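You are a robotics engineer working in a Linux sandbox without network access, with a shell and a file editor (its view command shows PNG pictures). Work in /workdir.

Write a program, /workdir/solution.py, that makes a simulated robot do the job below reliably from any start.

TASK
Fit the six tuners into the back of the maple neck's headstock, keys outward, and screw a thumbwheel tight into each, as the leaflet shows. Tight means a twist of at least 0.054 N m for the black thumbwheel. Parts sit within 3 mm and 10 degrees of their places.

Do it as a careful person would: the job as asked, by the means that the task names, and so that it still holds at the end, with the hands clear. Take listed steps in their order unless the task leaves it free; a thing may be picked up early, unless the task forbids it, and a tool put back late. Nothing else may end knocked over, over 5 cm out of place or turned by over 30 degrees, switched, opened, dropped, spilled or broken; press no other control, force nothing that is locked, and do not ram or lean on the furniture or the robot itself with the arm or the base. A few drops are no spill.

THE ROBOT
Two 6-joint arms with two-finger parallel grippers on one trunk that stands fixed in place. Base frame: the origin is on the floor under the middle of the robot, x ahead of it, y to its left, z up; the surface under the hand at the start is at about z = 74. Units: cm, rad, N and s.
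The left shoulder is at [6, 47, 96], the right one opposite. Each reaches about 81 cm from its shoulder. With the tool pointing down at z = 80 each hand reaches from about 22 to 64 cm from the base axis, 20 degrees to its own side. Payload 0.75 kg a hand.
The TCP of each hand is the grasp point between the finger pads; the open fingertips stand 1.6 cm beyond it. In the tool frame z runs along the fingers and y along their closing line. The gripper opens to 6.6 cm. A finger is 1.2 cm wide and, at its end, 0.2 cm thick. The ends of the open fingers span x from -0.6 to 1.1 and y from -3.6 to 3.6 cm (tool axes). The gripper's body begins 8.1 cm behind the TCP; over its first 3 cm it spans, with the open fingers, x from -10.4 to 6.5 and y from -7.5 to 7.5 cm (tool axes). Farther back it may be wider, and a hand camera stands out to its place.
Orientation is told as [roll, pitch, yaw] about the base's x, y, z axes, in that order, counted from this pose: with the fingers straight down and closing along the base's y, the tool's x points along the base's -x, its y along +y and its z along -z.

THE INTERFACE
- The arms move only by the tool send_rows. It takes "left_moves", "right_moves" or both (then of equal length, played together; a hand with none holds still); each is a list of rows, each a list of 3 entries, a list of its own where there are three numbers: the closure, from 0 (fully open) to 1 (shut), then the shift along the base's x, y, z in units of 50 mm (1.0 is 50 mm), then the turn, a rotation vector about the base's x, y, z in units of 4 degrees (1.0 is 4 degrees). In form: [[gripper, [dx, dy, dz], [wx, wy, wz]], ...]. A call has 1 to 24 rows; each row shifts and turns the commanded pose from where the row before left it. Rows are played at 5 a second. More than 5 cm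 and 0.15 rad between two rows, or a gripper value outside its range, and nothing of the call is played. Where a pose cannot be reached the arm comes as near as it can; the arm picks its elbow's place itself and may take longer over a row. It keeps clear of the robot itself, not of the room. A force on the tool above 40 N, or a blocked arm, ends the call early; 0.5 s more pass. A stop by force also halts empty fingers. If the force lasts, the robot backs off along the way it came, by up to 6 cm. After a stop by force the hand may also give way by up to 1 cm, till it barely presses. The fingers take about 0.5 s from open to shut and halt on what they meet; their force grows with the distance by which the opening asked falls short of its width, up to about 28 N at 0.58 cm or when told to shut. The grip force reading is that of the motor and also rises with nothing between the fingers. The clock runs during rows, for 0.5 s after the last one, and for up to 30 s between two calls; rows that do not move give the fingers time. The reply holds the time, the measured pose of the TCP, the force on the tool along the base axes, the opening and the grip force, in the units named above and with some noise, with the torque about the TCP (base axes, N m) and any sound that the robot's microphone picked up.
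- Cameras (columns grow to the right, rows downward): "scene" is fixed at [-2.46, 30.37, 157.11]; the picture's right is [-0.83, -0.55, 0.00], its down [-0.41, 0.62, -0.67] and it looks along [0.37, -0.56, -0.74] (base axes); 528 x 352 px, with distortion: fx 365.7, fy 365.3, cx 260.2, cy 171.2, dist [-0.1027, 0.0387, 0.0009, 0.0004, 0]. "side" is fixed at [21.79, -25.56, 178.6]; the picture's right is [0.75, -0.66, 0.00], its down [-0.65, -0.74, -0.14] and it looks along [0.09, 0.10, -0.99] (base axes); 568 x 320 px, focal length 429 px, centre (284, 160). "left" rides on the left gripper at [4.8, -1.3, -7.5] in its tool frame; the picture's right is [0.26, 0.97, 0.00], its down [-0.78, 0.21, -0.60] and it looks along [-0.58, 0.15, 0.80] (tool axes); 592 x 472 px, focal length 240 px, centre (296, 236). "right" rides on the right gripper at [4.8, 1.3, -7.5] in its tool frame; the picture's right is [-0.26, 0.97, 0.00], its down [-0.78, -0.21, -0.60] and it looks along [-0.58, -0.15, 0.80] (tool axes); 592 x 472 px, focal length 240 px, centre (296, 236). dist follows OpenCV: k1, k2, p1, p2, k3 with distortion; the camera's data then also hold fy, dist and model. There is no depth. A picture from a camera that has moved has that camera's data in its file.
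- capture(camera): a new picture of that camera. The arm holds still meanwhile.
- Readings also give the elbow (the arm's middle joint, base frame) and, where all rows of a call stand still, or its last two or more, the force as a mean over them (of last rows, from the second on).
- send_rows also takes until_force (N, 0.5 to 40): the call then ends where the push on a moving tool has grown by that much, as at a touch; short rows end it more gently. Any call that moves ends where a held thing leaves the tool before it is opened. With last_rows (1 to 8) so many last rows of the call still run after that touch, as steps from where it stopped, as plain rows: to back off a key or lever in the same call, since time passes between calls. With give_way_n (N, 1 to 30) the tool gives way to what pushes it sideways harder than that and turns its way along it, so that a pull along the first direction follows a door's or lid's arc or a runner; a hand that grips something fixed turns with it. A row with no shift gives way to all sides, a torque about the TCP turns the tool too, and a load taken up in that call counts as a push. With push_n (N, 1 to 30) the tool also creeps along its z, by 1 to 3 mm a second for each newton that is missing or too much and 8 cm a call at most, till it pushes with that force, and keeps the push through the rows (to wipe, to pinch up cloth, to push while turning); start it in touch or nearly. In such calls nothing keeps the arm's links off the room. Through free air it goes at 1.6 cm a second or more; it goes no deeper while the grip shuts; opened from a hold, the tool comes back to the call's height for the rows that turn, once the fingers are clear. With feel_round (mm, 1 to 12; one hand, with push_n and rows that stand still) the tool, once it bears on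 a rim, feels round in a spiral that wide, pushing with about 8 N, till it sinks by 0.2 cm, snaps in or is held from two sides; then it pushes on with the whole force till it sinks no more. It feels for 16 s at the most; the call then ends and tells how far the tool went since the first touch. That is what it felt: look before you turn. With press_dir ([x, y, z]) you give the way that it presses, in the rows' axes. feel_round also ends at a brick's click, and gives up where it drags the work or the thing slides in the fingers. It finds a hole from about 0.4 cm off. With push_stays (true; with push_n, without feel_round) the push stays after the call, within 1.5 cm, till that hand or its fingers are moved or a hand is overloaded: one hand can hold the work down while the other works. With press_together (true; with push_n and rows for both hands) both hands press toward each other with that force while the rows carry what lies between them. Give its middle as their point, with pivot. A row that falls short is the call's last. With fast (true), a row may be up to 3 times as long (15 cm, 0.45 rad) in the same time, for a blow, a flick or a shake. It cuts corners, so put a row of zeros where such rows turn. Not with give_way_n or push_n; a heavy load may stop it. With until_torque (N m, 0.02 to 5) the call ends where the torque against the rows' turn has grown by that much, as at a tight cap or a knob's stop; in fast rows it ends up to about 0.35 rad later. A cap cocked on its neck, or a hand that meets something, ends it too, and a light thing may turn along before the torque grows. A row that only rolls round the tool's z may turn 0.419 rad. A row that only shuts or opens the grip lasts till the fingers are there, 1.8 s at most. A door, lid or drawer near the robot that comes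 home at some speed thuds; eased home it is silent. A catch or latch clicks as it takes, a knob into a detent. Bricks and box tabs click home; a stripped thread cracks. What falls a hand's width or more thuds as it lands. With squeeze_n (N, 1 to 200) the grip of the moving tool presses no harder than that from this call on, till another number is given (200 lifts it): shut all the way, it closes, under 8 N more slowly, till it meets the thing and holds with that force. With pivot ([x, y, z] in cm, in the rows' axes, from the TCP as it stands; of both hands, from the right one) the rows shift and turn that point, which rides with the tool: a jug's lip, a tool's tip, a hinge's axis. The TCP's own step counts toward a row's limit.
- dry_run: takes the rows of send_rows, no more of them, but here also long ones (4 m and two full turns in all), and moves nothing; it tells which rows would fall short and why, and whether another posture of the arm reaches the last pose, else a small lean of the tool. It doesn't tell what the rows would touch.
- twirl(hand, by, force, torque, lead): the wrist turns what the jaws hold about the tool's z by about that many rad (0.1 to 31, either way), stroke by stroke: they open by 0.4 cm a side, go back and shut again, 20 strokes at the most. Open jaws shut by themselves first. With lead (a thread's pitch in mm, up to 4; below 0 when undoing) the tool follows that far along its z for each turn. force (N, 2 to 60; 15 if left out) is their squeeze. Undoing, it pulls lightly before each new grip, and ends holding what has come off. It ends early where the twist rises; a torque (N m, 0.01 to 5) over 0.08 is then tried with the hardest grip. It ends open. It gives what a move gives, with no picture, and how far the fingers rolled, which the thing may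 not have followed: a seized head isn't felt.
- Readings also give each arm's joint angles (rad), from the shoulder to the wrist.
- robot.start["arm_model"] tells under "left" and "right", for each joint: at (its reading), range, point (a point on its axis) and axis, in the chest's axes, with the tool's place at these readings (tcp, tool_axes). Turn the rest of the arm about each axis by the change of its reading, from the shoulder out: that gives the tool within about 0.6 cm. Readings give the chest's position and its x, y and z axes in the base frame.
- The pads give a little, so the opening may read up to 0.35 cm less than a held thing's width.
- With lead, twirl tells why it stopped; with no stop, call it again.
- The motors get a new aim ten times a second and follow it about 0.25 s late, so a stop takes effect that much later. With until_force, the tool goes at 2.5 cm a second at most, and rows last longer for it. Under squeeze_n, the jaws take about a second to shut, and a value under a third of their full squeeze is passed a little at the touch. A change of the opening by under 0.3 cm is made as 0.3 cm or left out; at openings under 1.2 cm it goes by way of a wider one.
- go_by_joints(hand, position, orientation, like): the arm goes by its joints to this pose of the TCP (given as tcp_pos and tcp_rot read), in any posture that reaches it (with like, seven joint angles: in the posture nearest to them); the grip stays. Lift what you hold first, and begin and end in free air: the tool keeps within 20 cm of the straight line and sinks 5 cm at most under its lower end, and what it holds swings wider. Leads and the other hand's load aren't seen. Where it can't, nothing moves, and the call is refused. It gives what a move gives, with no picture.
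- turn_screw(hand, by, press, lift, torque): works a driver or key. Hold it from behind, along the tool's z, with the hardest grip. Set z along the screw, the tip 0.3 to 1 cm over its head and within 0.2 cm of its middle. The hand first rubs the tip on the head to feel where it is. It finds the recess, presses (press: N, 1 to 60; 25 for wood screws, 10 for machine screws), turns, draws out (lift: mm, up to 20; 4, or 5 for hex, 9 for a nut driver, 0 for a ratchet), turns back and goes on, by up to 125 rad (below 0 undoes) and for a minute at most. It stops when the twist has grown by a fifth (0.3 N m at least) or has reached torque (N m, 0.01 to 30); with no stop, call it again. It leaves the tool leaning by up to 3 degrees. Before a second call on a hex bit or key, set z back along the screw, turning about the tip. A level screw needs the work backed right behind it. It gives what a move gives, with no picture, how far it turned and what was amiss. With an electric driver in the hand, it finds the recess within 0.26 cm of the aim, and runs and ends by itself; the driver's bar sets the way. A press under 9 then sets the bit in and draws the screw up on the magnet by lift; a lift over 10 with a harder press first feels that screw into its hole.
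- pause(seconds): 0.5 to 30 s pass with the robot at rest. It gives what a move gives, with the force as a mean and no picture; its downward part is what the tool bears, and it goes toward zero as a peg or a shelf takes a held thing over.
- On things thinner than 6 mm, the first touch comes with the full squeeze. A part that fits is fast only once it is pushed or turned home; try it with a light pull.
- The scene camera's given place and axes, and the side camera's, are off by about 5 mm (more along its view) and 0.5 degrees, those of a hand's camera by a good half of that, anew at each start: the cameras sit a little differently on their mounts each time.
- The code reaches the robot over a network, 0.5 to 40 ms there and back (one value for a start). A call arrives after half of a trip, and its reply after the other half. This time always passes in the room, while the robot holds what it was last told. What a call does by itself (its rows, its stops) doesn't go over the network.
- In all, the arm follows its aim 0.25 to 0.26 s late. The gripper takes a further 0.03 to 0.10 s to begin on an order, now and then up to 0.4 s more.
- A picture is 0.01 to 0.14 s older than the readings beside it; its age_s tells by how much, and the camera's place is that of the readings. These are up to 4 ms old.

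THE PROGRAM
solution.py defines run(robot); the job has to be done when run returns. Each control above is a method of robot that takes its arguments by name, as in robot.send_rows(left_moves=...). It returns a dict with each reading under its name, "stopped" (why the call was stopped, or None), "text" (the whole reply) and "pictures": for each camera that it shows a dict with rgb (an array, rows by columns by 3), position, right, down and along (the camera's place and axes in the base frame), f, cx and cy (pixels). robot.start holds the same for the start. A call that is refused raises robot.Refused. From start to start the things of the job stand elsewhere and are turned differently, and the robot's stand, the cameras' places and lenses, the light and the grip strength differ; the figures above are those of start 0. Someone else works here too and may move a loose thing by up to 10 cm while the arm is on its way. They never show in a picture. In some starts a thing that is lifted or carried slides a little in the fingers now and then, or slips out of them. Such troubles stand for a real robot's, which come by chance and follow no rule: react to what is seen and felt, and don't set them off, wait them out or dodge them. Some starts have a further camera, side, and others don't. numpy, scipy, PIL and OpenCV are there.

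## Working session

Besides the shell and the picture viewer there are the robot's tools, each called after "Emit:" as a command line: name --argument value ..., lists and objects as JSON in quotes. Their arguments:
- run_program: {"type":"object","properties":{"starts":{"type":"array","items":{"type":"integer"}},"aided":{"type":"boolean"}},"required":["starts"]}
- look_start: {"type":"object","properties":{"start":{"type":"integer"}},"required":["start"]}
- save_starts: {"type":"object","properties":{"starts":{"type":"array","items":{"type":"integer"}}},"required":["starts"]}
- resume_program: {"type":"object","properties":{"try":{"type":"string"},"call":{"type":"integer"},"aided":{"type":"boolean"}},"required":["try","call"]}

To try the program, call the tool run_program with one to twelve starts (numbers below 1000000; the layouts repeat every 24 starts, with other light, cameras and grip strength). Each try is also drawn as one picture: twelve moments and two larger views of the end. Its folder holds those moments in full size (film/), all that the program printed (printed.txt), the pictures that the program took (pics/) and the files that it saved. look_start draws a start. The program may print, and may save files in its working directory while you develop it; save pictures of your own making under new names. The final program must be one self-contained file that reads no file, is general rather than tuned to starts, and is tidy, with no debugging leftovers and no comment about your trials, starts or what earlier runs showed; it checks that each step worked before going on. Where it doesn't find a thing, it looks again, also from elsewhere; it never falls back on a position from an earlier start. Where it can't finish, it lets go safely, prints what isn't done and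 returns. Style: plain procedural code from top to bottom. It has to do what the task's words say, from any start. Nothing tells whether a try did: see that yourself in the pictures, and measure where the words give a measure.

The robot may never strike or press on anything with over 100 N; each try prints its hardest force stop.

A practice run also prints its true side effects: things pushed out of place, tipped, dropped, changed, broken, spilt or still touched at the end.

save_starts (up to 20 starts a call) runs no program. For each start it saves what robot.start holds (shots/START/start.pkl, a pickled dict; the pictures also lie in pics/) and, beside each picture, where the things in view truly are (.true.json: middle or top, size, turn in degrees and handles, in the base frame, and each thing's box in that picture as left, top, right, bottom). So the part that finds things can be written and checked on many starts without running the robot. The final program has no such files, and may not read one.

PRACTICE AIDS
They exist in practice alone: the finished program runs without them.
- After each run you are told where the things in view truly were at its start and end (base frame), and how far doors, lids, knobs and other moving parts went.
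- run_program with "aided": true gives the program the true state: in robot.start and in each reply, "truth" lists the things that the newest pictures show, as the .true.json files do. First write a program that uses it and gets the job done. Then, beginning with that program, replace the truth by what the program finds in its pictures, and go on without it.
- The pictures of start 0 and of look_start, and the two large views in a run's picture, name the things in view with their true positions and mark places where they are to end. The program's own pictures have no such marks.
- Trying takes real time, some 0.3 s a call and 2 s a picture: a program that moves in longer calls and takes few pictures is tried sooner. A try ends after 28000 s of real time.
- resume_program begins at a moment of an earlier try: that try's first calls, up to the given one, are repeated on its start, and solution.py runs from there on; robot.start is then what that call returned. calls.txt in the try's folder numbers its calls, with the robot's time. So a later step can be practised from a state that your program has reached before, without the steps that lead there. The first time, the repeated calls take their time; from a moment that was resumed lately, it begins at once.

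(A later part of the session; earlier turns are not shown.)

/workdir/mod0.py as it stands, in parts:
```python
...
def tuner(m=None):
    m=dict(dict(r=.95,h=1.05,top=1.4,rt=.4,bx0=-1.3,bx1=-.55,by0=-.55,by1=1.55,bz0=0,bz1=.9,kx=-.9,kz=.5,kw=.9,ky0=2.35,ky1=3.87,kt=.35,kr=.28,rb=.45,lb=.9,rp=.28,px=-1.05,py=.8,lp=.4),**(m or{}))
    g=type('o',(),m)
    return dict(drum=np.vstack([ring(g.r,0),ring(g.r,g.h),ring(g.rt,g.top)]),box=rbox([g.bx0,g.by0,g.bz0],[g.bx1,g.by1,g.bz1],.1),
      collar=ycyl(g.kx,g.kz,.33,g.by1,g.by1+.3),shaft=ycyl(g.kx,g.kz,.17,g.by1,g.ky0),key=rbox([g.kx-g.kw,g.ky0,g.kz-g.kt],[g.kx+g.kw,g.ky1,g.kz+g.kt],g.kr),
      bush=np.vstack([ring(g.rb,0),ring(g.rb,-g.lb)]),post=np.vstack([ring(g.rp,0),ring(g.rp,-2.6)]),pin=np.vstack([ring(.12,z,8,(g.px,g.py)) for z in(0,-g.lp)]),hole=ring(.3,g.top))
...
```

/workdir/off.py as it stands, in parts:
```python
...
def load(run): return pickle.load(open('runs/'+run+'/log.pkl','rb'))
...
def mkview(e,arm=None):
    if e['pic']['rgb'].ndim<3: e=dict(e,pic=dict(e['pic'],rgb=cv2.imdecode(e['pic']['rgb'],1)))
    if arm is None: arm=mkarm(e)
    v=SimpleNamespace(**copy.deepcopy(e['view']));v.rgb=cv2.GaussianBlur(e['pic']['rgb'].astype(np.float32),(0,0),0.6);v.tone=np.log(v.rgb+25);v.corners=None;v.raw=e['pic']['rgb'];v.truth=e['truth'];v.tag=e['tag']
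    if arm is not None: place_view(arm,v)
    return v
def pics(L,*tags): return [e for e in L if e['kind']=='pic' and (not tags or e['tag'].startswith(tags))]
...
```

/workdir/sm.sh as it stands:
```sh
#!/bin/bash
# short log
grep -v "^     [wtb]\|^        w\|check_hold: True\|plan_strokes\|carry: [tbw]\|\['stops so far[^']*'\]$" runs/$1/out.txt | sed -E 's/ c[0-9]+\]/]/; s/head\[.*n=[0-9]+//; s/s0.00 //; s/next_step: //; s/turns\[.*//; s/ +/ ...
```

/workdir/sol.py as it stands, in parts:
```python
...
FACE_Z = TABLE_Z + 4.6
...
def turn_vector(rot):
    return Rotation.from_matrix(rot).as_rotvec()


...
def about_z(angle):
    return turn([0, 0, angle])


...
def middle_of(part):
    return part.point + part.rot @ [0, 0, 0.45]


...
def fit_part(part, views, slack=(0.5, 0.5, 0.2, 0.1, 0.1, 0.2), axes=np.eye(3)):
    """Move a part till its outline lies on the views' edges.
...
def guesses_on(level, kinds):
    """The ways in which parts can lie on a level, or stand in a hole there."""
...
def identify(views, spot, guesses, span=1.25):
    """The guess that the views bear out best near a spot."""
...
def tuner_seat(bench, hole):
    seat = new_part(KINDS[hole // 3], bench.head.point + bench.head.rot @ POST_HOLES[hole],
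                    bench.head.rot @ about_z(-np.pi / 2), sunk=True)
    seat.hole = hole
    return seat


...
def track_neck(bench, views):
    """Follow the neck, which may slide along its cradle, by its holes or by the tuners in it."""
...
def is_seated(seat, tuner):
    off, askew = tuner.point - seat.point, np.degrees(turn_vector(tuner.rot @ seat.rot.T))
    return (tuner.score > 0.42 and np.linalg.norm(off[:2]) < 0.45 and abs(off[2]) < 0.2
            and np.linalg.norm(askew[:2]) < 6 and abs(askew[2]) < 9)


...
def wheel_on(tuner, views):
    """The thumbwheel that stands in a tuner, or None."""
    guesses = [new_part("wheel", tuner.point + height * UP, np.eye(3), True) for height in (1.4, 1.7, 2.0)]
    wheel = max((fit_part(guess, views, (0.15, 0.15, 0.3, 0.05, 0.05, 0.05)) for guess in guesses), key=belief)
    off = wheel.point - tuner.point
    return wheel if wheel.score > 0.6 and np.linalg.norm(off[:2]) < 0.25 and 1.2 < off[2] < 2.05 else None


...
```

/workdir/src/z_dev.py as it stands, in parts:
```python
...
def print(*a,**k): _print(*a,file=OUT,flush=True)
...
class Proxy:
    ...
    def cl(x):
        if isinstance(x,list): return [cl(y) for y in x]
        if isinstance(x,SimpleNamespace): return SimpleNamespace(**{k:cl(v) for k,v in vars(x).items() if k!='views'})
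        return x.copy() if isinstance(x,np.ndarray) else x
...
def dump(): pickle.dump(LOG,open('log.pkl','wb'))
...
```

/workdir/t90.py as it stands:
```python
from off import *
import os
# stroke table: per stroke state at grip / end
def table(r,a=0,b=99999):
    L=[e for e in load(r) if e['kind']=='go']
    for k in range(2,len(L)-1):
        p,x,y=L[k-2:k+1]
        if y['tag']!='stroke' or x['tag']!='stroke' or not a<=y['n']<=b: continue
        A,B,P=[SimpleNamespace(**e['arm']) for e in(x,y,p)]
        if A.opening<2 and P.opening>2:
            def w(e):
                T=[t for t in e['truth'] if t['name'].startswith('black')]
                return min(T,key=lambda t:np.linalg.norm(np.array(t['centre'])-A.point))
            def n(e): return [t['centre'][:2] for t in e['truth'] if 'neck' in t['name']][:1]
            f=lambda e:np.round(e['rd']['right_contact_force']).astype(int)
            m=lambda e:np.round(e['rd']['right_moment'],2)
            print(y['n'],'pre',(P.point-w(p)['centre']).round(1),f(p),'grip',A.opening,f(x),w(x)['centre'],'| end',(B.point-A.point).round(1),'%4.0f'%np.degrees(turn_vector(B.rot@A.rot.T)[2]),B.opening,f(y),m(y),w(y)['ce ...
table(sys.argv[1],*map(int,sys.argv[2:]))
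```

```bash
cd /workdir; ./sm.sh 047_start190 190 | sed -n '/=> 111111/,$p' | cut -c1-200 | head -70; python3 t90.py 047_start190 | cut -c1-190
```

```text
   [257 463s] review: 3 b*[51.25 -8.43 78.65] y-89 t0 s0.82 |true[-0. 0.03 -0.06] y-89 t0 => 111111
   [263 474s] inspect: w[ 45.66 -36.64 74.8 ] y0 t4 s0.91 |true[ 0.02 0.02 -0. ] y-41 t0 n=6
   [273 488s] take: True w1.8 h74 l33 s3 open1.8 w[ 45.42 -36.56 76.05] y-110 t4 |true[-0.03 0.04 0.05] y-41 t0
   [284 503s] insert: True off[ 0.06 -0.03 0.01] w[56.79 -0.4 80.31] y-130 t0 |true[-0.1 -0.02 0.09] y-61 t0
   [293 513s] review: 2 t*[56.7 -0.43 78.62] y-91 t1 s0.61 |true[ 0.03 0.03 -0.03] y-92 t0 => 112111
   [370 693s] review: 2 t*[56.82 -0.29 78.61] y-92 t1 s0.59 |true[ 0.01 0.01 -0.02] y-92 t0 => 112111
   !! 389 stroke 735.8 ['stopped in row 16 (right hand): the force on the tool passed its limit at 40 N (the readings are from after the stop); 
   [392 739s] stroke: FAILED
   [398 748s] review: 2 t*[56.85 -0.26 78.59] y-93 t1 s0.59 |true[-0.04 0.02 -0.01] y-94 t0 => 112111
   [429 822s] review: 2 t*[56.68 -0.31 78.79] y-125 t7 s0.55 |true[0.03 0.08 0.06] y-126 t9 => 112111
   [483 944s] stroke: FAILED
   [489 953s] review: 2 t[57.14 0.19 79.39] y157 t76 s0.51 |true[-1.07 -0.75 -0.53] y-174 t12 => 112111
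   [510 1005s] move_to: FAILED off[0.07 0.17 1.24]
   [511 1007s] stroke: FAILED
   [517 1016s] review: 2 None => 110111
   [517 1016s] plan_push: [55.44 -1.97 79.48] [2.5 4.33 0. ] h30 l45 s0
   !! 520 next_step 1026.5 ['stopped in row 10 (right hand): the force on the tool passed its limit at 40 N (the readings are from after the stop); 
   [529 1038s] review: 2 None => 110111
   [531 1043s] still_there: True 0.56
   [541 1056s] take: True w1.85 h35 l39 s-1 open1.8 t[56.7 -0.15 81.38] y-133 t4 |true[-0.08 -0.18 0.25] y-137 t6
   [554 1077s] press_down: t[56.61 -0.24 78.75] y-90 t3 |true[ 0.01 -0.2 0.2 ] y-98 t7
   [554 1077s] insert: True off[0.08 0.17 0.15] t[56.61 -0.24 78.75] y-90 t3 |true[ 0.01 -0.2 0.2 ] y-98 t7
   [563 1090s] review: 2 t*[56.57 -0.23 78.57] y-90 t1 s0.59 |true[-0.04 0.01 0.02] y-91 t0 => 112111
   [590 1154s] move_to: FAILED off[0.36 0.27 0.96]
   [591 1156s] stroke: FAILED
   [597 1165s] review: 2 t*[56.27 -0.17 79.65] y-129 t3 s0.54 |true[ 0.36 0.09 -0.52] y-127 t10 => 112111
   [657 1294s] review: 2 t[57.13 0.27 79.34] y159 t77 s0.50 |true[-1.08 -0.76 -0.5 ] y-171 t10 => 112111
   [669 1318s] move_to: FAILED off[0.33 0.12 1.25]
   [670 1319s] stroke: FAILED
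   [676 1328s] review: 2 None => 110111
299 pre [-0.3  0.3  0.2] [15 10 -2] grip 1.76 [8 4 0] [57.0, -0.7, 80.3] | end [ 0.2  0.  -0. ]  -80 1.76 [1 3 2] [-0.16  0.14 -0.08] [57.1, -0.7, 80.3] 1 yaw -61.0 -141.0 [[54.3, -28.9]] 
306 pre [-0.4  0.3  0.3] [-8 -7  0] grip 1.76 [-7 -7  1] [57.0, -0.6, 80.6] | end [ 0.2  0.  -0.3]  -80 1.76 [-4 -9  2] [ 0.15 -0.19  0.21] [57.3, -0.6, 80.3] 5 yaw -141.0 136.0 [[54.3, -28.
311 pre [-0.3  0.2  0.4] [ 0  1 -1] grip 1.76 [2 3 0] [57.1, -0.7, 80.3] | end [ 0.1  0.1 -0. ]  -80 1.76 [-2 -5  1] [ 0.2  -0.09  0.21] [57.3, -0.6, 80.3] 3 yaw 136.0 55.0 [[54.3, -28.9]] 
320 pre [-0.6  0.2  0.3] [-18 -12   1] grip 1.8 [-4 -4  1] [57.0, -0.6, 80.3] | end [0.2 0.  0.1]  -80 1.76 [-14 -21   3] [ 0.14 -0.18  0.19] [57.2, -0.6, 80.4] 2 yaw 56.0 -23.0 [[54.3, -28.
325 pre [-0.3  0.2  0.3] [-9 -5 -1] grip 1.76 [-6 -5  0] [57.1, -0.6, 80.2] | end [0.1 0.1 0. ]  -80 1.76 [-13 -20   2] [ 0.13 -0.2   0.19] [57.3, -0.7, 80.3] 4 yaw -24.0 -103.0 [[54.3, -28.
330 pre [-0.5  0.1  0.3] [-15 -10   0] grip 1.76 [15  9  0] [57.1, -0.6, 80.2] | end [0.1 0.1 0.1]  -80 1.76 [ 0 -2  2] [ 0.01  0.09 -0.07] [57.3, -0.6, 80.3] 4 yaw -103.0 180.0 [[54.3, -28.
338 pre [-0.6  0.2  0.2] [ 1  1 -2] grip 1.76 [-9 -6  0] [57.1, -0.6, 80.2] | end [ 0.2  0.  -0. ]  -80 1.76 [-15 -22   3] [ 0.11 -0.19  0.16] [57.2, -0.6, 80.2] 3 yaw -178.0 104.0 [[54.3, -
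344 pre [-0.3  0.2  0.3] [ 5  4 -1] grip 1.76 [-9 -6  0] [57.1, -0.6, 80.2] | end [-0.1  0.2  0. ]  -79 1.76 [ -8 -12   2] [-0.06 -0.1   0.17] [57.1, -0.6, 80.1] 0 yaw 104.0 29.0 [[54.3, -28
349 pre [-0.3  0.2  0.4] [-10  -6  -1] grip 1.76 [-4 -2  0] [57.1, -0.6, 80.3] | end [ 0.   0.1 -0.1]  -80 1.76 [-13 -20   2] [ 0.08 -0.19  0.21] [57.2, -0.6, 80.2] 3 yaw 29.0 -50.0 [[54.3, 
354 pre [-0.4  0.2  0.3] [ 9  6 -2] grip 1.8 [-6 -4  0] [57.1, -0.6, 80.1] | end [-0.   0.1 -0. ]  -80 1.76 [1 1 1] [-0.04  0.14 -0.03] [57.1, -0.6, 80.1] 0 yaw -50.0 -127.0 [[54.3, -28.8]] 
362 pre [-0.4  0.3  0.6] [11  7  2] grip 1.76 [2 0 2] [57.1, -0.6, 80.1] | end [ 0.2 -0.  -0.1]  -80 1.76 [-11 -18   2] [ 0.1  -0.21  0.17] [57.2, -0.6, 80.1] 2 yaw -125.0 156.0 [[54.3, -28.
375 pre [-0.4  0.4  0.5] [-13  -8  -2] grip 1.76 [-14  -9   0] [57.1, -0.6, 80.1] | end [ 0.3 -0.   0.1]  -81 1.76 [-16 -23   4] [ 0.09 -0.16  0.15] [57.3, -0.6, 80.3] 4 yaw 156.0 77.0 [[54.
383 pre [-0.2  0.3  0.6] [-7 -5 -1] grip 1.76 [3 1 0] [57.2, -0.6, 80.1] | end [ 0.2 -0.1 -0. ]  -80 1.76 [-3 -5  2] [ 0.08 -0.15  0.21] [57.2, -0.6, 80.1] 2 yaw 78.0 2.0 [[54.3, -28.8]] 
389 pre [-0.3  0.3  0.5] [4 1 1] grip 1.8 [-13  -9   0] [57.1, -0.6, 80.1] | end [-0.3  0.   0. ]  -60 1.76 [3 7 3] [-0.37  0.1  -0.2 ] [57.1, -0.5, 80.1] 1 yaw 2.0 -38.0 [[54.3, -28.8]] STO
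402 pre [-0.2  0.3  0.7] [-16 -10   1] grip 1.8 [14 10  1] [57.2, -0.6, 80.1] | end [ 0.1 -0.  -0.3]  -80 1.76 [-10 -15   2] [ 0.2  -0.2   0.32] [57.1, -0.5, 80.0] 0 yaw -35.0 -65.0 [[54.3, 
411 pre [-0.2  0.3  0.6] [ 7  4 -2] grip 1.8 [ 9  5 -1] [57.2, -0.6, 80.1] | end [ 0.2 -0.  -0.1]  -80 1.76 [-16 -24   2] [ 0.11 -0.2   0.35] [56.9, -0.5, 80.0] 0 yaw -61.0 -65.0 [[54.2, -28
416 pre [-0.1  0.2  0.7] [0 0 0] grip 1.8 [1 0 0] [57.2, -0.6, 80.1] | end [ 0.  -0.  -0.3]  -80 1.76 [-4 -8  2] [-0.12  0.05  0.08] [56.9, -0.5, 80.1] 0 yaw -61.0 -65.0 [[54.2, -28.8]] 
421 pre [-0.   0.1  0.5] [-14  -8   0] grip 1.8 [11  7  1] [57.2, -0.5, 80.5] | end [ 0.1 -0.  -0.2]  -80 1.76 [-14 -22   2] [ 0.15 -0.17  0.32] [56.9, -0.5, 80.4] 3 yaw -62.0 -99.0 [[54.3, 
436 pre [-0.2  0.6  0.4] [5 4 1] grip 1.76 [20 12  2] [57.0, -0.8, 80.3] | end [-0.  -0.1 -0. ]  -80 1.76 [-14 -22   1] [ 0.15 -0.14  0.37] [56.6, -0.5, 80.3] 9 yaw -92.0 -98.0 [[54.2, -28.8
444 pre [-0.1  0.4  0.2] [-12  -8  -2] grip 1.8 [16 10  0] [56.9, -0.9, 80.3] | end [0.3 0.1 0.1]  -80 1.8 [ -7 -13   2] [ 0.19 -0.23  0.36] [56.8, -0.5, 80.3] 6 yaw -74.0 -99.0 [[54.2, -28.
451 pre [0.  0.3 0.2] [19 12  0] grip 1.88 [-9 -5  0] [57.0, -0.5, 80.4] | end [-0.2  0.3  0.1]  -80 1.84 [-17 -22   3] [-0.07 -0.07  0.15] [57.2, -0.3, 80.6] 7 yaw -84.0 -101.0 [[54.2, -28.
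457 pre [-0.1  0.2  0.3] [-13  -9   0] grip 1.76 [8 4 0] [56.9, -0.7, 80.3] | end [ 0.3  0.1 -0.2]  -80 1.8 [ -5 -10  -1] [ 0.15 -0.2   0.3 ] [56.7, -0.5, 80.2] 8 yaw -92.0 -99.0 [[54.2, -28
462 pre [0.1 0.1 0.2] [ 6  4 -2] grip 1.88 [-8 -3  0] [57.0, -0.8, 80.4] | end [0.1 0.1 0.1]  -80 1.76 [-11 -20   2] [ 0.16 -0.17  0.29] [56.6, -0.5, 80.3] 8 yaw -85.0 -99.0 [[54.2, -28.8]] 
468 pre [-0.1  0.1  0.3] [-14 -10   0] grip 1.8 [-6 -4  0] [57.0, -0.5, 80.5] | end [-0.2  0.4  0.1]  -79 1.84 [-14 -18   2] [-0.01 -0.1   0.27] [57.2, -0.2, 80.7] 10 yaw -97.0 -144.0 [[54.2
474 pre [-0.3  0.   0.3] [13  9  0] grip 1.76 [8 6 0] [57.0, -0.2, 80.4] | end [-0.   0.3  0.4]  -79 1.84 [-13 -19   4] [ 0.09 -0.15  0.33] [57.1, -0.2, 80.5] 10 yaw -140.0 -145.0 [[54.2, -2
494 pre [0.1 0.4 0.2] [11  7  1] grip 1.8 [8 8 1] [57.2, -0.1, 80.4] | end [ 0.6 -0.3  0.4]  -80 1.8 [4 4 5] [-0.31  0.12 -0.14] [57.1, -0.2, 80.6] 10 yaw -143.0 -145.0 [[54.2, -28.8]] 
500 pre [0.1 0.4 0.1] [12  8  1] grip 1.88 [15 11  3] [57.2, -0.2, 80.4] | end [ 0.6 -0.3  0.4]  -80 1.72 [-10 -18   3] [ 0.14 -0.19  0.31] [56.9, -0.3, 80.6] 10 yaw -144.0 -145.0 [[54.2, -2
506 pre [0.2 0.6 0.2] [14 10  1] grip 1.76 [15 11  1] [57.1, -0.2, 80.4] | end [ 0.7 -0.5  0.3]  -80 1.72 [ -4 -10   2] [ 0.16 -0.13  0.37] [56.9, -0.3, 80.5] 10 yaw -144.0 -144.0 [[54.2, -2
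568 pre [-0.2  0.4  0.6] [ 8  5 -2] grip 1.76 [-13 -10   1] [56.8, -0.5, 80.2] | end [ 0.3 -0.1 -0.2]  -80 1.76 [ -9 -18   0] [ 0.22 -0.18  0.35] [56.8, -0.5, 80.1] 1 yaw -60.0 -65.0 [[54.2,
574 pre [-0.4  0.2  0.4] [11  7 -1] grip 1.76 [-17 -12   0] [56.9, -0.5, 80.4] | end [ 0.2  0.1 -0.2]  -80 1.76 [5 5 1] [-0.01  0.05  0.13] [56.8, -0.5, 80.3] 7 yaw -63.0 -99.0 [[54.2, -28.8
580 pre [-0.1  0.3  0.4] [11  7  0] grip 1.8 [11  5  0] [56.9, -0.6, 80.3] | end [ 0.3 -0.1 -0.1]  -80 1.8 [-10 -18   0] [ 0.22 -0.2   0.34] [56.6, -0.5, 80.3] 7 yaw -94.0 -99.0 [[54.2, -28.
587 pre [-0.1  0.4  0.4] [-11  -9   1] grip 1.8 [2 0 1] [56.8, -0.6, 80.5] | end [ 0.3  0.  -0.2]  -80 1.76 [-11 -18   2] [ 0.18 -0.2   0.32] [56.7, -0.5, 80.3] 7 yaw -80.0 -99.0 [[54.2, -28
603 pre [-0.2  0.1  0.4] [ 1 -1  0] grip 1.84 [18  9  0] [56.6, -0.3, 80.3] | end [ 0.2  0.1 -0.1]  -80 1.8 [-5 -7  3] [-0.13 -0.17  0.09] [56.9, -0.3, 80.5] 3 yaw -91.0 -121.0 [[54.2, -28.7
611 pre [-0.3  0.3  0.6] [8 3 0] grip 1.8 [-7 -5  1] [56.6, -0.3, 80.2] | end [0.  0.2 0.1]  -79 1.84 [5 8 3] [-0.36  0.13 -0.16] [57.0, -0.1, 80.5] 11 yaw -120.0 -145.0 [[54.2, -28.7]] 
617 pre [-0.7  0.1  0.3] [2 1 0] grip 1.8 [-4 -4  0] [56.7, -0.2, 80.3] | end [0.2 0.3 0.3]  -80 1.84 [-11 -15   5] [-0.02 -0.09  0.2 ] [57.0, -0.1, 80.5] 10 yaw -139.0 -145.0 [[54.2, -28.7]
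623 pre [-0.5 -0.1  0.3] [-6 -5  1] grip 1.8 [-13  -8   2] [56.8, -0.1, 80.3] | end [0.1 0.5 0.1]  -79 1.84 [-3 -6  4] [ 0.   -0.17  0.49] [57.0, -0.1, 80.4] 12 yaw -139.0 -145.0 [[54.2, -28
630 pre [-0.7  0.1  0.3] [21 15  0] grip 1.8 [14 12  0] [56.7, -0.1, 80.3] | end [0.3 0.4 0.2]  -79 1.84 [10 12  3] [-0.3   0.1  -0.05] [57.0, -0.1, 80.4] 12 yaw -140.0 -145.0 [[54.2, -28.7]
636 pre [-0.7  0.1  0.3] [-1  2  0] grip 1.8 [2 2 0] [56.8, -0.1, 80.3] | end [0.2 0.3 0.2]  -79 1.84 [ -9 -16   3] [ 0.05 -0.2   0.39] [57.0, -0.1, 80.4] 11 yaw -140.0 -144.0 [[54.2, -28.7]
647 pre [-0.6  0.1  0.3] [11 10  3] grip 1.8 [12 10  0] [56.8, -0.1, 80.3] | end [0.2 0.3 0.3]  -79 1.84 [-10 -16   4] [ 0.01 -0.04  0.26] [57.0, -0.1, 80.5] 11 yaw -140.0 -144.0 [[54.2, -28
666 pre [0.2 0.5 0.3] [17 12 -3] grip 1.8 [9 7 0] [57.2, -0.1, 80.4] | end [ 0.7 -0.3  0.2]  -81 1.76 [-1 -6  2] [ 0.12 -0.17  0.31] [57.0, -0.1, 80.5] 11 yaw -143.0 -145.0 [[54.2, -28.8]] 
```

```bash
cd /workdir; cat > t96.py <<'E'
from off import *
import os
rows=[]
for r in sorted(os.listdir('runs')):
    if r[:3] not in sys.argv[1:] or not os.path.exists(f'runs/{r}/log.pkl'): continue
    L=[e for e in load(r) if e['kind']=='go']
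    for k in range(2,len(L)-3):
        p,x,y=L[k-2:k+1]
        if y['tag']!='stroke' or x['tag']!='stroke': continue
        A,B,P=[SimpleNamespace(**e['arm']) for e in(x,y,p)]
        if not(A.opening<2 and P.opening>2 and B.opening<2): continue
        def w(e): return min([t for t in e['truth'] if t['name'].startswith('black')],key=lambda t:np.linalg.norm(np.array(t['centre'])-A.point))
        def u(e,c,kind): return min([t for t in e['truth'] if t['name'].startswith(kind)],key=lambda t:abs(np.linalg.norm((np.array(t['centre'])-c)[:2])-1.5))
        try:
            W=[w(e) for e in(p,x,y,L[k+2])];c=np.array(W[0]['centre'])
            cand=[t for t in p['truth'] if 'side' in t['name'] and np.linalg.norm((np.array(t['centre'])-c)[:2])<2]
            U=[u(e,c,cand[0]['name']) for e in(p,x,y,L[k+2])]
        except: continue
        if U[0]['centre'][2]>78.05 or U[0]['tilt']>3: continue
        R=about_z(np.arctan2(A.point[1]+47,A.point[0]-6))
        g=(A.point-P.point)@R;d=(B.point-A.point)@R;cl=A.rot[:,1]@R;cl*=np.sign(cl[0])
        rows.append([*g,*d,cl[0],W[1]['centre'][2]-W[0]['centre'][2],U[3]['centre'][2],U[3]['yaw'],W[0]['centre'][2],(A.point-P.point)@R@cl,hash(r)%1000,c[0],c[1]])
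        if U[3]['centre'][2]>78.05 or U[3]['tilt']>3: print(r,y['n'],'grip',g.round(2),'stroke',d.round(2),'cl %.2f'%cl[0],'w',[t['centre'][2] for t in W],'u',[(t['centre'][2],t['yaw'],t['tilt']) for t in U])
X=np.array(rows);pickle.dump(X,open('g_'+sys.argv[1]+'.pkl','wb'));print(len(X))
E
python3 t96.py 045; python3 t96.py 031 033 037 040 047
```

```text
045_start170 518 grip [ 0.01  0.04 -0.03] stroke [-0.02 -0.01  0.01] cl 0.16 w [80.3, 80.3, 80.3, 80.3] u [(78.0, -93.0, 0), (78.1, -92.0, 0), (78.1, -92.0, 0), (78.1, -92.0, 0)]
045_start170 602 grip [-0.06 -0.03 -0.08] stroke [-0.02  0.   -0.  ] cl 0.16 w [80.3, 80.3, 80.3, 80.3] u [(78.0, -91.0, 0), (78.1, -92.0, 1), (78.1, -92.0, 1), (78.1, -91.0, 0)]
045_start170 618 grip [-0.08 -0.08 -0.24] stroke [-0.17  0.17 -0.07] cl 0.17 w [80.3, 80.3, 80.3, 80.3] u [(78.0, -94.0, 0), (78.0, -90.0, 2), (78.1, -92.0, 2), (78.1, -92.0, 0)]
045_start170 762 grip [ 0.1  -0.04  0.13] stroke [-0.09  0.02 -0.06] cl 0.17 w [80.2, 80.2, 80.2, 80.2] u [(78.0, -94.0, 0), (78.1, -93.0, 2), (78.1, -92.0, 1), (78.1, -92.0, 0)]
045_start170 883 grip [-0.02  0.04 -0.08] stroke [-0.04 -0.04  0.04] cl 0.17 w [80.2, 80.2, 80.2, 80.2] u [(78.0, -93.0, 0), (78.1, -94.0, 1), (78.1, -95.0, 0), (78.1, -93.0, 0)]
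045_start170 935 grip [-0.02 -0.09  0.  ] stroke [-0.09  0.02 -0.05] cl 0.18 w [80.2, 80.2, 80.2, 80.2] u [(78.0, -90.0, 0), (78.1, -93.0, 2), (78.1, -95.0, 1), (78.1, -94.0, 0)]
045_start170 1359 grip [ 0.05 -0.01  0.16] stroke [-0.12  0.04 -0.21] cl 0.35 w [80.3, 80.5, 80.3, 80.3] u [(78.0, -86.0, 0), (78.2, -87.0, 1), (78.1, -95.0, 1), (78.1, -94.0, 0)]
045_start170 1366 grip [ 0.02 -0.14  0.15] stroke [-0.03  0.01 -0.21] cl 0.35 w [80.3, 80.4, 80.3, 80.3] u [(78.0, -94.0, 0), (78.2, -92.0, 0), (78.1, -95.0, 0), (78.1, -94.0, 0)]
045_start170 1568 grip [ 0.05 -0.02  0.09] stroke [ 0.03  0.02 -0.13] cl 0.34 w [80.0, 80.1, 80.0, 80.0] u [(78.0, -93.0, 0), (78.1, -92.0, 0), (78.1, -96.0, 0), (78.1, -94.0, 0)]
045_start170 1692 grip [0.07 0.1  0.11] stroke [-0.04 -0.11 -0.36] cl 0.42 w [80.2, 80.3, 80.2, 80.2] u [(78.0, -87.0, 0), (78.1, -88.0, 2), (78.1, -95.0, 0), (78.1, -92.0, 0)]
045_start170 2415 grip [-0.   -0.02  0.01] stroke [ 0.02  0.12 -0.14] cl 0.64 w [80.2, 80.3, 80.2, 80.2] u [(78.0, -94.0, 0), (78.0, -94.0, 3), (78.0, -95.0, 1), (78.1, -94.0, 0)]
045_start170 2454 grip [ 0.04 -0.04  0.05] stroke [-0.01  0.18 -0.13] cl 0.64 w [80.2, 80.2, 80.2, 80.1] u [(78.0, -93.0, 0), (78.1, -93.0, 3), (78.0, -95.0, 2), (78.1, -94.0, 0)]
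045_start170 2461 grip [ 0.03 -0.06  0.06] stroke [-0.08  0.16 -0.08] cl 0.64 w [80.1, 80.2, 80.2, 80.1] u [(78.0, -94.0, 0), (78.1, -93.0, 2), (78.0, -94.0, 2), (78.1, -94.0, 0)]
045_start170 2470 grip [ 0.09 -0.13  0.05] stroke [-0.08  0.15 -0.11] cl 0.64 w [80.1, 80.1, 80.1, 80.1] u [(78.0, -94.0, 0), (78.1, -93.0, 1), (78.1, -95.0, 1), (78.1, -94.0, 0)]
045_start173 360 grip [ 0.05 -0.02  0.05] stroke [-0.06  0.11 -0.13] cl 0.57 w [80.3, 80.3, 80.3, 80.2] u [(78.0, -90.0, 0), (78.1, -91.0, 1), (78.1, -95.0, 0), (78.1, -94.0, 0)]
045_start173 375 grip [-0.03 -0.03 -0.04] stroke [-0.06  0.11 -0.16] cl 0.57 w [80.2, 80.2, 80.2, 80.2] u [(78.0, -92.0, 0), (78.0, -91.0, 1), (78.1, -94.0, 1), (78.1, -94.0, 0)]
045_start173 1323 grip [0. 0. 0.] stroke [-0.08 -0.41 -0.45] cl 0.86 w [80.3, 80.3, 80.3, 80.3] u [(78.0, -87.0, 0), (78.1, -87.0, 0), (78.1, -95.0, 0), (78.1, -91.0, 3)]
045_start177 486 grip [0.18 0.04 0.27] stroke [-0.13 -0.05 -0.37] cl 0.70 w [80.2, 80.2, 80.2, 80.2] u [(78.0, -93.0, 0), (78.0, -91.0, 0), (78.1, -94.0, 1), (78.1, -94.0, 0)]
045_start177 492 grip [0.04 0.01 0.01] stroke [-0.11  0.1  -0.38] cl 0.71 w [80.2, 80.2, 80.2, 80.2] u [(78.0, -94.0, 0), (78.0, -91.0, 1), (78.1, -95.0, 0), (78.1, -94.0, 2)]
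045_start177 529 grip [0.01 0.02 0.01] stroke [-0.   -0.13 -0.25] cl 0.70 w [80.1, 80.1, 80.1, 80.1] u [(78.0, -93.0, 0), (78.0, -90.0, 1), (78.0, -95.0, 0), (78.1, -94.0, 0)]
045_start177 535 grip [ 0.01 -0.    0.08] stroke [-0.06 -0.02 -0.38] cl 0.71 w [80.1, 80.2, 80.1, 80.2] u [(78.0, -94.0, 0), (78.1, -91.0, 3), (78.1, -95.0, 0), (78.1, -94.0, 5)]
045_start177 752 grip [0.01 0.06 0.04] stroke [-0.48  0.5  -0.42] cl 0.77 w [80.0, 80.0, 80.0, 80.1] u [(78.0, -91.0, 0), (78.0, -92.0, 0), (78.1, -97.0, 1), (78.1, -95.0, 5)]
045_start178 1131 grip [0.1  0.02 0.09] stroke [-0.25  0.08 -0.24] cl 0.71 w [80.0, 80.1, 80.0, 80.0] u [(78.0, -92.0, 0), (78.2, -93.0, 3), (78.1, -95.0, 0), (78.1, -94.0, 0)]
045_start178 1189 grip [-0.05  0.01 -0.27] stroke [-0.25  0.12 -0.12] cl 0.77 w [80.3, 80.3, 80.3, 80.3] u [(78.0, -89.0, 0), (78.0, -89.0, 1), (78.1, -96.0, 1), (78.1, -96.0, 0)]
045_start178 1289 grip [-0.1   0.06 -0.21] stroke [-0.28  0.04  0.01] cl 0.76 w [80.1, 80.1, 80.1, 80.1] u [(78.0, -94.0, 0), (78.1, -93.0, 0), (78.1, -95.0, 0), (78.1, -96.0, 0)]
045_start178 1543 grip [-0.13 -0.08 -0.22] stroke [-0.33  0.26 -0.04] cl 0.82 w [80.1, 80.1, 80.1, 80.1] u [(78.0, -94.0, 0), (78.1, -90.0, 3), (78.1, -97.0, 2), (78.1, -98.0, 1)]
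045_start178 1648 grip [-0.13 -0.04 -0.16] stroke [-0.19  0.22 -0.18] cl 0.82 w [80.0, 80.1, 80.0, 80.0] u [(78.0, -94.0, 0), (78.1, -93.0, 5), (78.1, -97.0, 1), (78.1, -97.0, 1)]
045_start178 1717 grip [ 0.   -0.03  0.02] stroke [-0.42  0.23 -0.09] cl 0.82 w [80.0, 80.1, 80.1, 80.1] u [(78.0, -88.0, 0), (78.1, -89.0, 3), (78.1, -99.0, 3), (78.1, -99.0, 3)]
045_start179 457 grip [ 0.03 -0.02  0.1 ] stroke [-0.08  0.18 -0.25] cl 0.64 w [80.0, 80.1, 80.0, 80.0] u [(78.0, -93.0, 0), (78.1, -93.0, 1), (78.1, -96.0, 0), (78.1, -94.0, 0)]
045_start179 479 grip [ 0.03 -0.01  0.06] stroke [-0.14  0.12 -0.41] cl 0.64 w [80.0, 80.1, 80.0, 80.0] u [(78.0, -94.0, 0), (78.2, -94.0, 2), (78.1, -96.0, 0), (78.1, -94.0, 0)]
045_start179 535 grip [-0.04  0.03 -0.  ] stroke [-0.05  0.09 -0.21] cl 0.70 w [80.2, 80.3, 80.2, 80.3] u [(78.0, -94.0, 0), (78.0, -92.0, 2), (78.1, -95.0, 0), (78.1, -94.0, 4)]
045_start179 572 grip [-0.02 -0.02 -0.02] stroke [ 0.08  0.05 -0.  ] cl 0.71 w [80.2, 80.2, 80.1, 80.3] u [(78.0, -92.0, 0), (78.1, -92.0, 0), (78.0, -93.0, 0), (78.2, -93.0, 7)]
045_start179 777 grip [-0.04  0.02 -0.01] stroke [ 0.14 -0.01 -0.06] cl 0.77 w [80.1, 80.1, 80.1, 80.2] u [(78.0, -93.0, 0), (78.1, -91.0, 0), (78.0, -95.0, 0), (78.2, -93.0, 7)]
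045_start179 890 grip [-0.18  0.07 -0.29] stroke [-0.05  0.2   0.03] cl 0.76 w [80.3, 80.3, 80.3, 80.4] u [(78.0, -89.0, 0), (78.1, -89.0, 0), (78.1, -92.0, 1), (78.2, -91.0, 6)]
045_start179 965 grip [-0.06 -0.01 -0.1 ] stroke [ 0.02  0.01 -0.14] cl 0.76 w [80.2, 80.2, 80.1, 80.2] u [(78.0, -94.0, 0), (78.0, -94.0, 1), (78.1, -93.0, 0), (78.1, -94.0, 0)]
045_start180 373 grip [ 0.05  0.01 -0.03] stroke [-0.17  0.16 -0.33] cl 0.64 w [80.3, 80.3, 80.3, 80.3] u [(78.0, -94.0, 0), (78.0, -93.0, 1), (78.1, -95.0, 1), (78.1, -94.0, 0)]
045_start180 381 grip [0.04 0.03 0.22] stroke [-0.06  0.04 -0.44] cl 0.64 w [80.3, 80.4, 80.3, 80.2] u [(78.0, -94.0, 0), (78.2, -94.0, 1), (78.1, -95.0, 1), (78.1, -94.0, 0)]
045_start180 511 grip [-0.06 -0.   -0.02] stroke [-0.14  0.27 -0.12] cl 0.64 w [80.0, 80.0, 80.1, 80.0] u [(78.0, -94.0, 0), (78.1, -94.0, 0), (78.1, -96.0, 2), (78.1, -94.0, 0)]
045_start180 945 grip [0.1  0.01 0.32] stroke [-0.7   0.23 -0.76] cl 0.77 w [80.3, 80.6, 80.3, 80.3] u [(78.0, -94.0, 0), (78.5, -89.0, 4), (78.1, -97.0, 1), (78.1, -97.0, 0)]
045_start182 975 grip [ 0.05 -0.06  0.01] stroke [-0.39  0.42 -0.4 ] cl 0.77 w [80.1, 80.1, 80.1, 80.2] u [(78.0, -94.0, 0), (78.2, -94.0, 2), (78.1, -97.0, 1), (78.2, -94.0, 8)]
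045_start182 1160 grip [-0.02  0.01 -0.02] stroke [-0.32  0.13 -0.25] cl 0.71 w [80.1, 80.1, 80.1, 80.1] u [(78.0, -94.0, 0), (78.1, -93.0, 0), (78.1, -96.0, 1), (78.1, -96.0, 0)]
045_start183 565 grip [ 0.08 -0.02  0.11] stroke [ 0.06  0.09 -0.23] cl 0.71 w [80.1, 80.2, 80.1, 80.3] u [(78.0, -94.0, 0), (78.1, -94.0, 2), (78.1, -95.0, 0), (78.2, -94.0, 8)]
045_start183 1017 grip [0.01 0.06 0.01] stroke [ 0.14 -0.43 -0.06] cl 0.77 w [80.1, 80.1, 80.1, 80.1] u [(78.0, -94.0, 0), (78.1, -90.0, 1), (78.1, -94.0, 2), (78.1, -93.0, 0)]
045_start183 1519 grip [ 0.07 -0.    0.04] stroke [-0.59  0.38 -0.44] cl 0.91 w [80.0, 80.1, 80.1, 80.1] u [(78.0, -94.0, 0), (78.0, -94.0, 1), (78.1, -99.0, 2), (78.1, -99.0, 3)]
045_start188 408 grip [0.06 0.03 0.22] stroke [-0.21 -0.01 -0.33] cl 0.64 w [80.1, 80.4, 80.1, 80.1] u [(78.0, -93.0, 0), (78.3, -91.0, 2), (78.1, -94.0, 1), (78.1, -93.0, 0)]
045_start188 416 grip [ 0.07 -0.04  0.01] stroke [-0.12 -0.08 -0.11] cl 0.64 w [80.1, 80.1, 80.1, 80.1] u [(78.0, -93.0, 0), (78.0, -92.0, 2), (78.1, -94.0, 1), (78.1, -93.0, 0)]
045_start188 468 grip [-0.01 -0.08 -0.02] stroke [-0.06 -0.02 -0.34] cl 0.64 w [80.0, 80.1, 80.0, 80.0] u [(78.0, -88.0, 0), (78.1, -88.0, 0), (78.1, -96.0, 0), (78.1, -94.0, 0)]
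045_start188 635 grip [-0.07 -0.07 -0.2 ] stroke [-0.22  0.13 -0.24] cl 0.69 w [80.0, 80.1, 80.0, 80.1] u [(78.0, -93.0, 0), (78.1, -93.0, 1), (78.1, -95.0, 0), (78.1, -94.0, 2)]
899
031_start101 509 grip [ 0.02 -0.02  0.22] stroke [ 0.27 -0.19  0.04] cl 0.58 w [80.1, 80.2, 80.3, 80.3] u [(78.0, -91.0, 0), (78.2, -91.0, 0), (78.1, -91.0, 9), (78.1, -91.0, 7)]
040_start149 542 grip [-0.02 -0.08 -0.02] stroke [ 0.28 -0.21  0.18] cl 0.58 w [80.1, 80.1, 80.3, 80.3] u [(78.0, -91.0, 0), (78.1, -92.0, 1), (78.1, -91.0, 9), (78.1, -91.0, 8)]
040_start153 754 grip [ 0.01 -0.11  0.11] stroke [ 0.19 -0.1   0.15] cl 0.77 w [80.1, 80.3, 80.5, 80.4] u [(78.0, -92.0, 0), (78.2, -94.0, 2), (78.5, -124.0, 3), (78.5, -124.0, 8)]
047_start190 421 grip [0.16 0.09 0.37] stroke [ 0.01 -0.07 -0.21] cl 0.64 w [80.0, 80.5, 80.4, 80.2] u [(78.0, -94.0, 0), (78.4, -92.0, 4), (78.5, -130.0, 3), (78.4, -126.0, 9)]
047_start190 574 grip [ 0.05 -0.05  0.41] stroke [ 0.25 -0.09 -0.21] cl 0.65 w [80.0, 80.4, 80.3, 80.2] u [(78.0, -94.0, 0), (78.4, -94.0, 0), (78.5, -130.0, 7), (78.5, -127.0, 8)]
047_start192 903 grip [-0.01 -0.14 -0.33] stroke [-0.33  0.13  0.12] cl 0.76 w [80.2, 80.2, 80.2, 81.1] u [(78.0, -91.0, 0), (78.1, -91.0, 1), (78.1, -97.0, 2), (79.1, -98.0, 6)]
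047_start199 935 grip [-0.01  0.05 -0.01] stroke [ 0.31 -0.23  0.22] cl 0.43 w [80.1, 80.1, 80.3, 80.3] u [(78.0, -92.0, 0), (78.1, -92.0, 0), (78.1, -91.0, 7), (78.1, -91.0, 7)]
3699
```

```bash
cd /workdir; cat > t97.py <<'E'
from off import *
import os,multiprocessing as mp
def job(r):
    L=load(r);P=pics(L,'review');out=[]
    M=[e for e in L if e['kind']=='mark']
    if not M: return out
    d=M[0]['d']
    for k in range(0,len(P)-2,3):
        E=P[k:k+3];b=copy.deepcopy(E[-1]['bench'])
        if E[2]['n']-E[0]['n']>8 or not any(b.entered): continue
        V=[mkview(e) for e in E]
        # which hole: nearest to where the views meet
        A=sum(np.eye(3)-np.outer(v.axes[:,2],v.axes[:,2]) for v in V);B=sum((np.eye(3)-np.outer(v.axes[:,2],v.axes[:,2]))@v.position for v in V)
        nxt=[m for m in M if m['n']>=E[-1]['n']]
        ln=[l for l in open(f'runs/{r}/out.txt') if l.startswith(f"[{E[-1]['n']} ") and 'review:' in l]
        if not ln: continue
        hole=int(ln[0].split('review: ')[1][0])
        track_neck(b,V);seat=tuner_seat(b,hole);tuner=fit_part(seat,V);wheel=wheel_on(tuner,V)
        T=[t for t in E[-1]['truth'] if t['name'].startswith(seat.kind)]
        if not T: continue
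        def origin(t):
            return np.array(t['centre'])+d-about_z(np.radians(t['yaw']))@[-.4,1.45*(1 if hole<3 else -1),-.6]
        t=min(T,key=lambda t:np.linalg.norm(origin(t)-seat.point))
        good=t['centre'][2]<78.15 and abs(t['yaw']+90)<10
        if good and (wheel is None or tuner.score>.56 and is_seated(seat,tuner)): out.append((r,E[-1]['n'],hole,good,tuner.score,True,None,None,wheel is not None,t));continue
        alt=identify(V,middle_of(seat),[g for g in guesses_on(FACE_Z,[seat.kind]) if g.sunk],0.25)
        out.append((r,E[-1]['n'],hole,good,tuner.score,is_seated(seat,tuner),alt.score,np.degrees(turn_vector(alt.rot@seat.rot.T)).round(),wheel is not None,t))
    return out
R=[r for r in sorted(os.listdir('runs')) if r[:3] in sys.argv[1:] and os.path.exists(f'runs/{r}/log.pkl')]
with mp.Pool(2) as p: O=sum(p.map(job,R),[])
pickle.dump(O,open('rev.pkl','wb'))
print(len(O),'good',sum(o[3] for o in O),'scores',np.percentile([o[4] for o in O if o[3] and o[8]],[0,1,5,50]))
for o in O:
    if not o[3] or (o[6] is not None and (not o[5] or o[6]>o[4]+.03)): print(o[0],o[1],o[2],'GOOD' if o[3] else 'bad ','seat %.2f'%o[4],o[5],'alt %.2f'%o[6],o[7],'wheel',o[8],o[9]['centre'][2],o[9]['yaw'],o[9]['tilt'])
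E
OMP_NUM_THREADS=1 timeout 570 python3 t97.py 047 045 040
```

```text
678 good 655 scores [0.448 0.486 0.514 0.677]
040_start144 1234 2 GOOD seat 0.50 True alt 0.54 [-2. 14. -5.] wheel True 78.0 -94.0 0
040_start149 559 2 GOOD seat 0.50 True alt 0.54 [-2.  2.  3.] wheel True 78.0 -91.0 0
040_start149 1447 2 GOOD seat 0.55 True alt 0.60 [ 0.  1. -3.] wheel True 78.0 -94.0 0
040_start153 783 0 bad  seat 0.41 False alt 0.78 [  8.   5. 106.] wheel False 78.4 16.0 9
040_start153 801 0 bad  seat 0.41 False alt 0.79 [  9.   4. 106.] wheel False 78.4 16.0 10
040_start153 818 0 bad  seat 0.41 False alt 0.79 [  9.   5. 106.] wheel False 78.4 16.0 10
040_start153 835 0 bad  seat 0.42 True alt 0.79 [  9.   5. 106.] wheel False 78.4 16.0 10
040_start153 853 0 bad  seat 0.42 False alt 0.76 [  8.   3. 106.] wheel False 78.4 16.0 10
040_start153 870 0 bad  seat 0.41 False alt 0.78 [  9.   4. 106.] wheel False 78.4 16.0 10
040_start153 887 0 bad  seat 0.44 True alt 0.79 [  9.   3. 106.] wheel False 78.4 16.0 10
040_start153 905 0 bad  seat 0.43 True alt 0.77 [  9.   4. 106.] wheel False 78.4 16.0 10
045_start178 1555 4 bad  seat 0.34 False alt 0.72 [  3.  -2. -44.] wheel False 78.3 -135.0 10
045_start178 1660 4 bad  seat 0.35 False alt 0.70 [  3.  -1. -38.] wheel False 78.3 -129.0 10
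045_start178 1729 4 bad  seat 0.35 False alt 0.74 [  5.   0. -30.] wheel False 78.3 -121.0 10
045_start178 1772 4 bad  seat 0.32 False alt 0.70 [  5.   4. -17.] wheel False 78.4 -108.0 9
045_start180 677 1 GOOD seat 0.52 True alt 0.57 [-0. 12. -0.] wheel True 78.0 -91.0 0
045_start180 957 5 bad  seat 0.26 False alt 0.55 [ -2.   1. -59.] wheel False 78.6 -147.0 19
045_start182 1172 5 bad  seat 0.45 True alt 0.66 [  4.  -1. -42.] wheel False 78.3 -135.0 10
045_start183 1531 3 bad  seat 0.33 False alt 0.76 [  5.   1. -30.] wheel False 78.3 -121.0 10
047_start190 429 2 bad  seat 0.34 False alt 0.55 [  4.  -6. -35.] wheel True 78.4 -126.0 9
047_start190 489 2 bad  seat 0.39 False alt 0.60 [ -6.  -1. -78.] wheel True 78.7 -174.0 12
047_start190 517 2 bad  seat 0.39 False alt 0.57 [ -1.  -3. -74.] wheel False 78.6 -170.0 11
047_start190 529 2 bad  seat 0.37 False alt 0.50 [  3.  -4. -43.] wheel False 78.5 -141.0 8
047_start190 597 2 bad  seat 0.37 False alt 0.54 [ -2.   1. -39.] wheel True 78.5 -127.0 10
047_start190 657 2 bad  seat 0.35 False alt 0.62 [ -6.  -1. -77.] wheel True 78.7 -171.0 10
047_start190 676 2 bad  seat 0.38 False alt 0.47 [  -3.   -2. -104.] wheel False 78.6 -170.0 11
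047_start192 912 5 bad  seat 0.36 False alt 0.73 [  6.   2. -39.] wheel True 78.4 -129.0 9
047_start197 442 2 GOOD seat 0.46 True alt 0.49 [ 1.  0. -2.] wheel True 78.0 -92.0 0
047_start197 548 1 GOOD seat 0.49 True alt 0.53 [ 0. 12. -2.] wheel True 78.0 -91.0 0
047_start197 623 1 GOOD seat 0.51 True alt 0.56 [-0. 13. -2.] wheel True 78.0 -92.0 0
```

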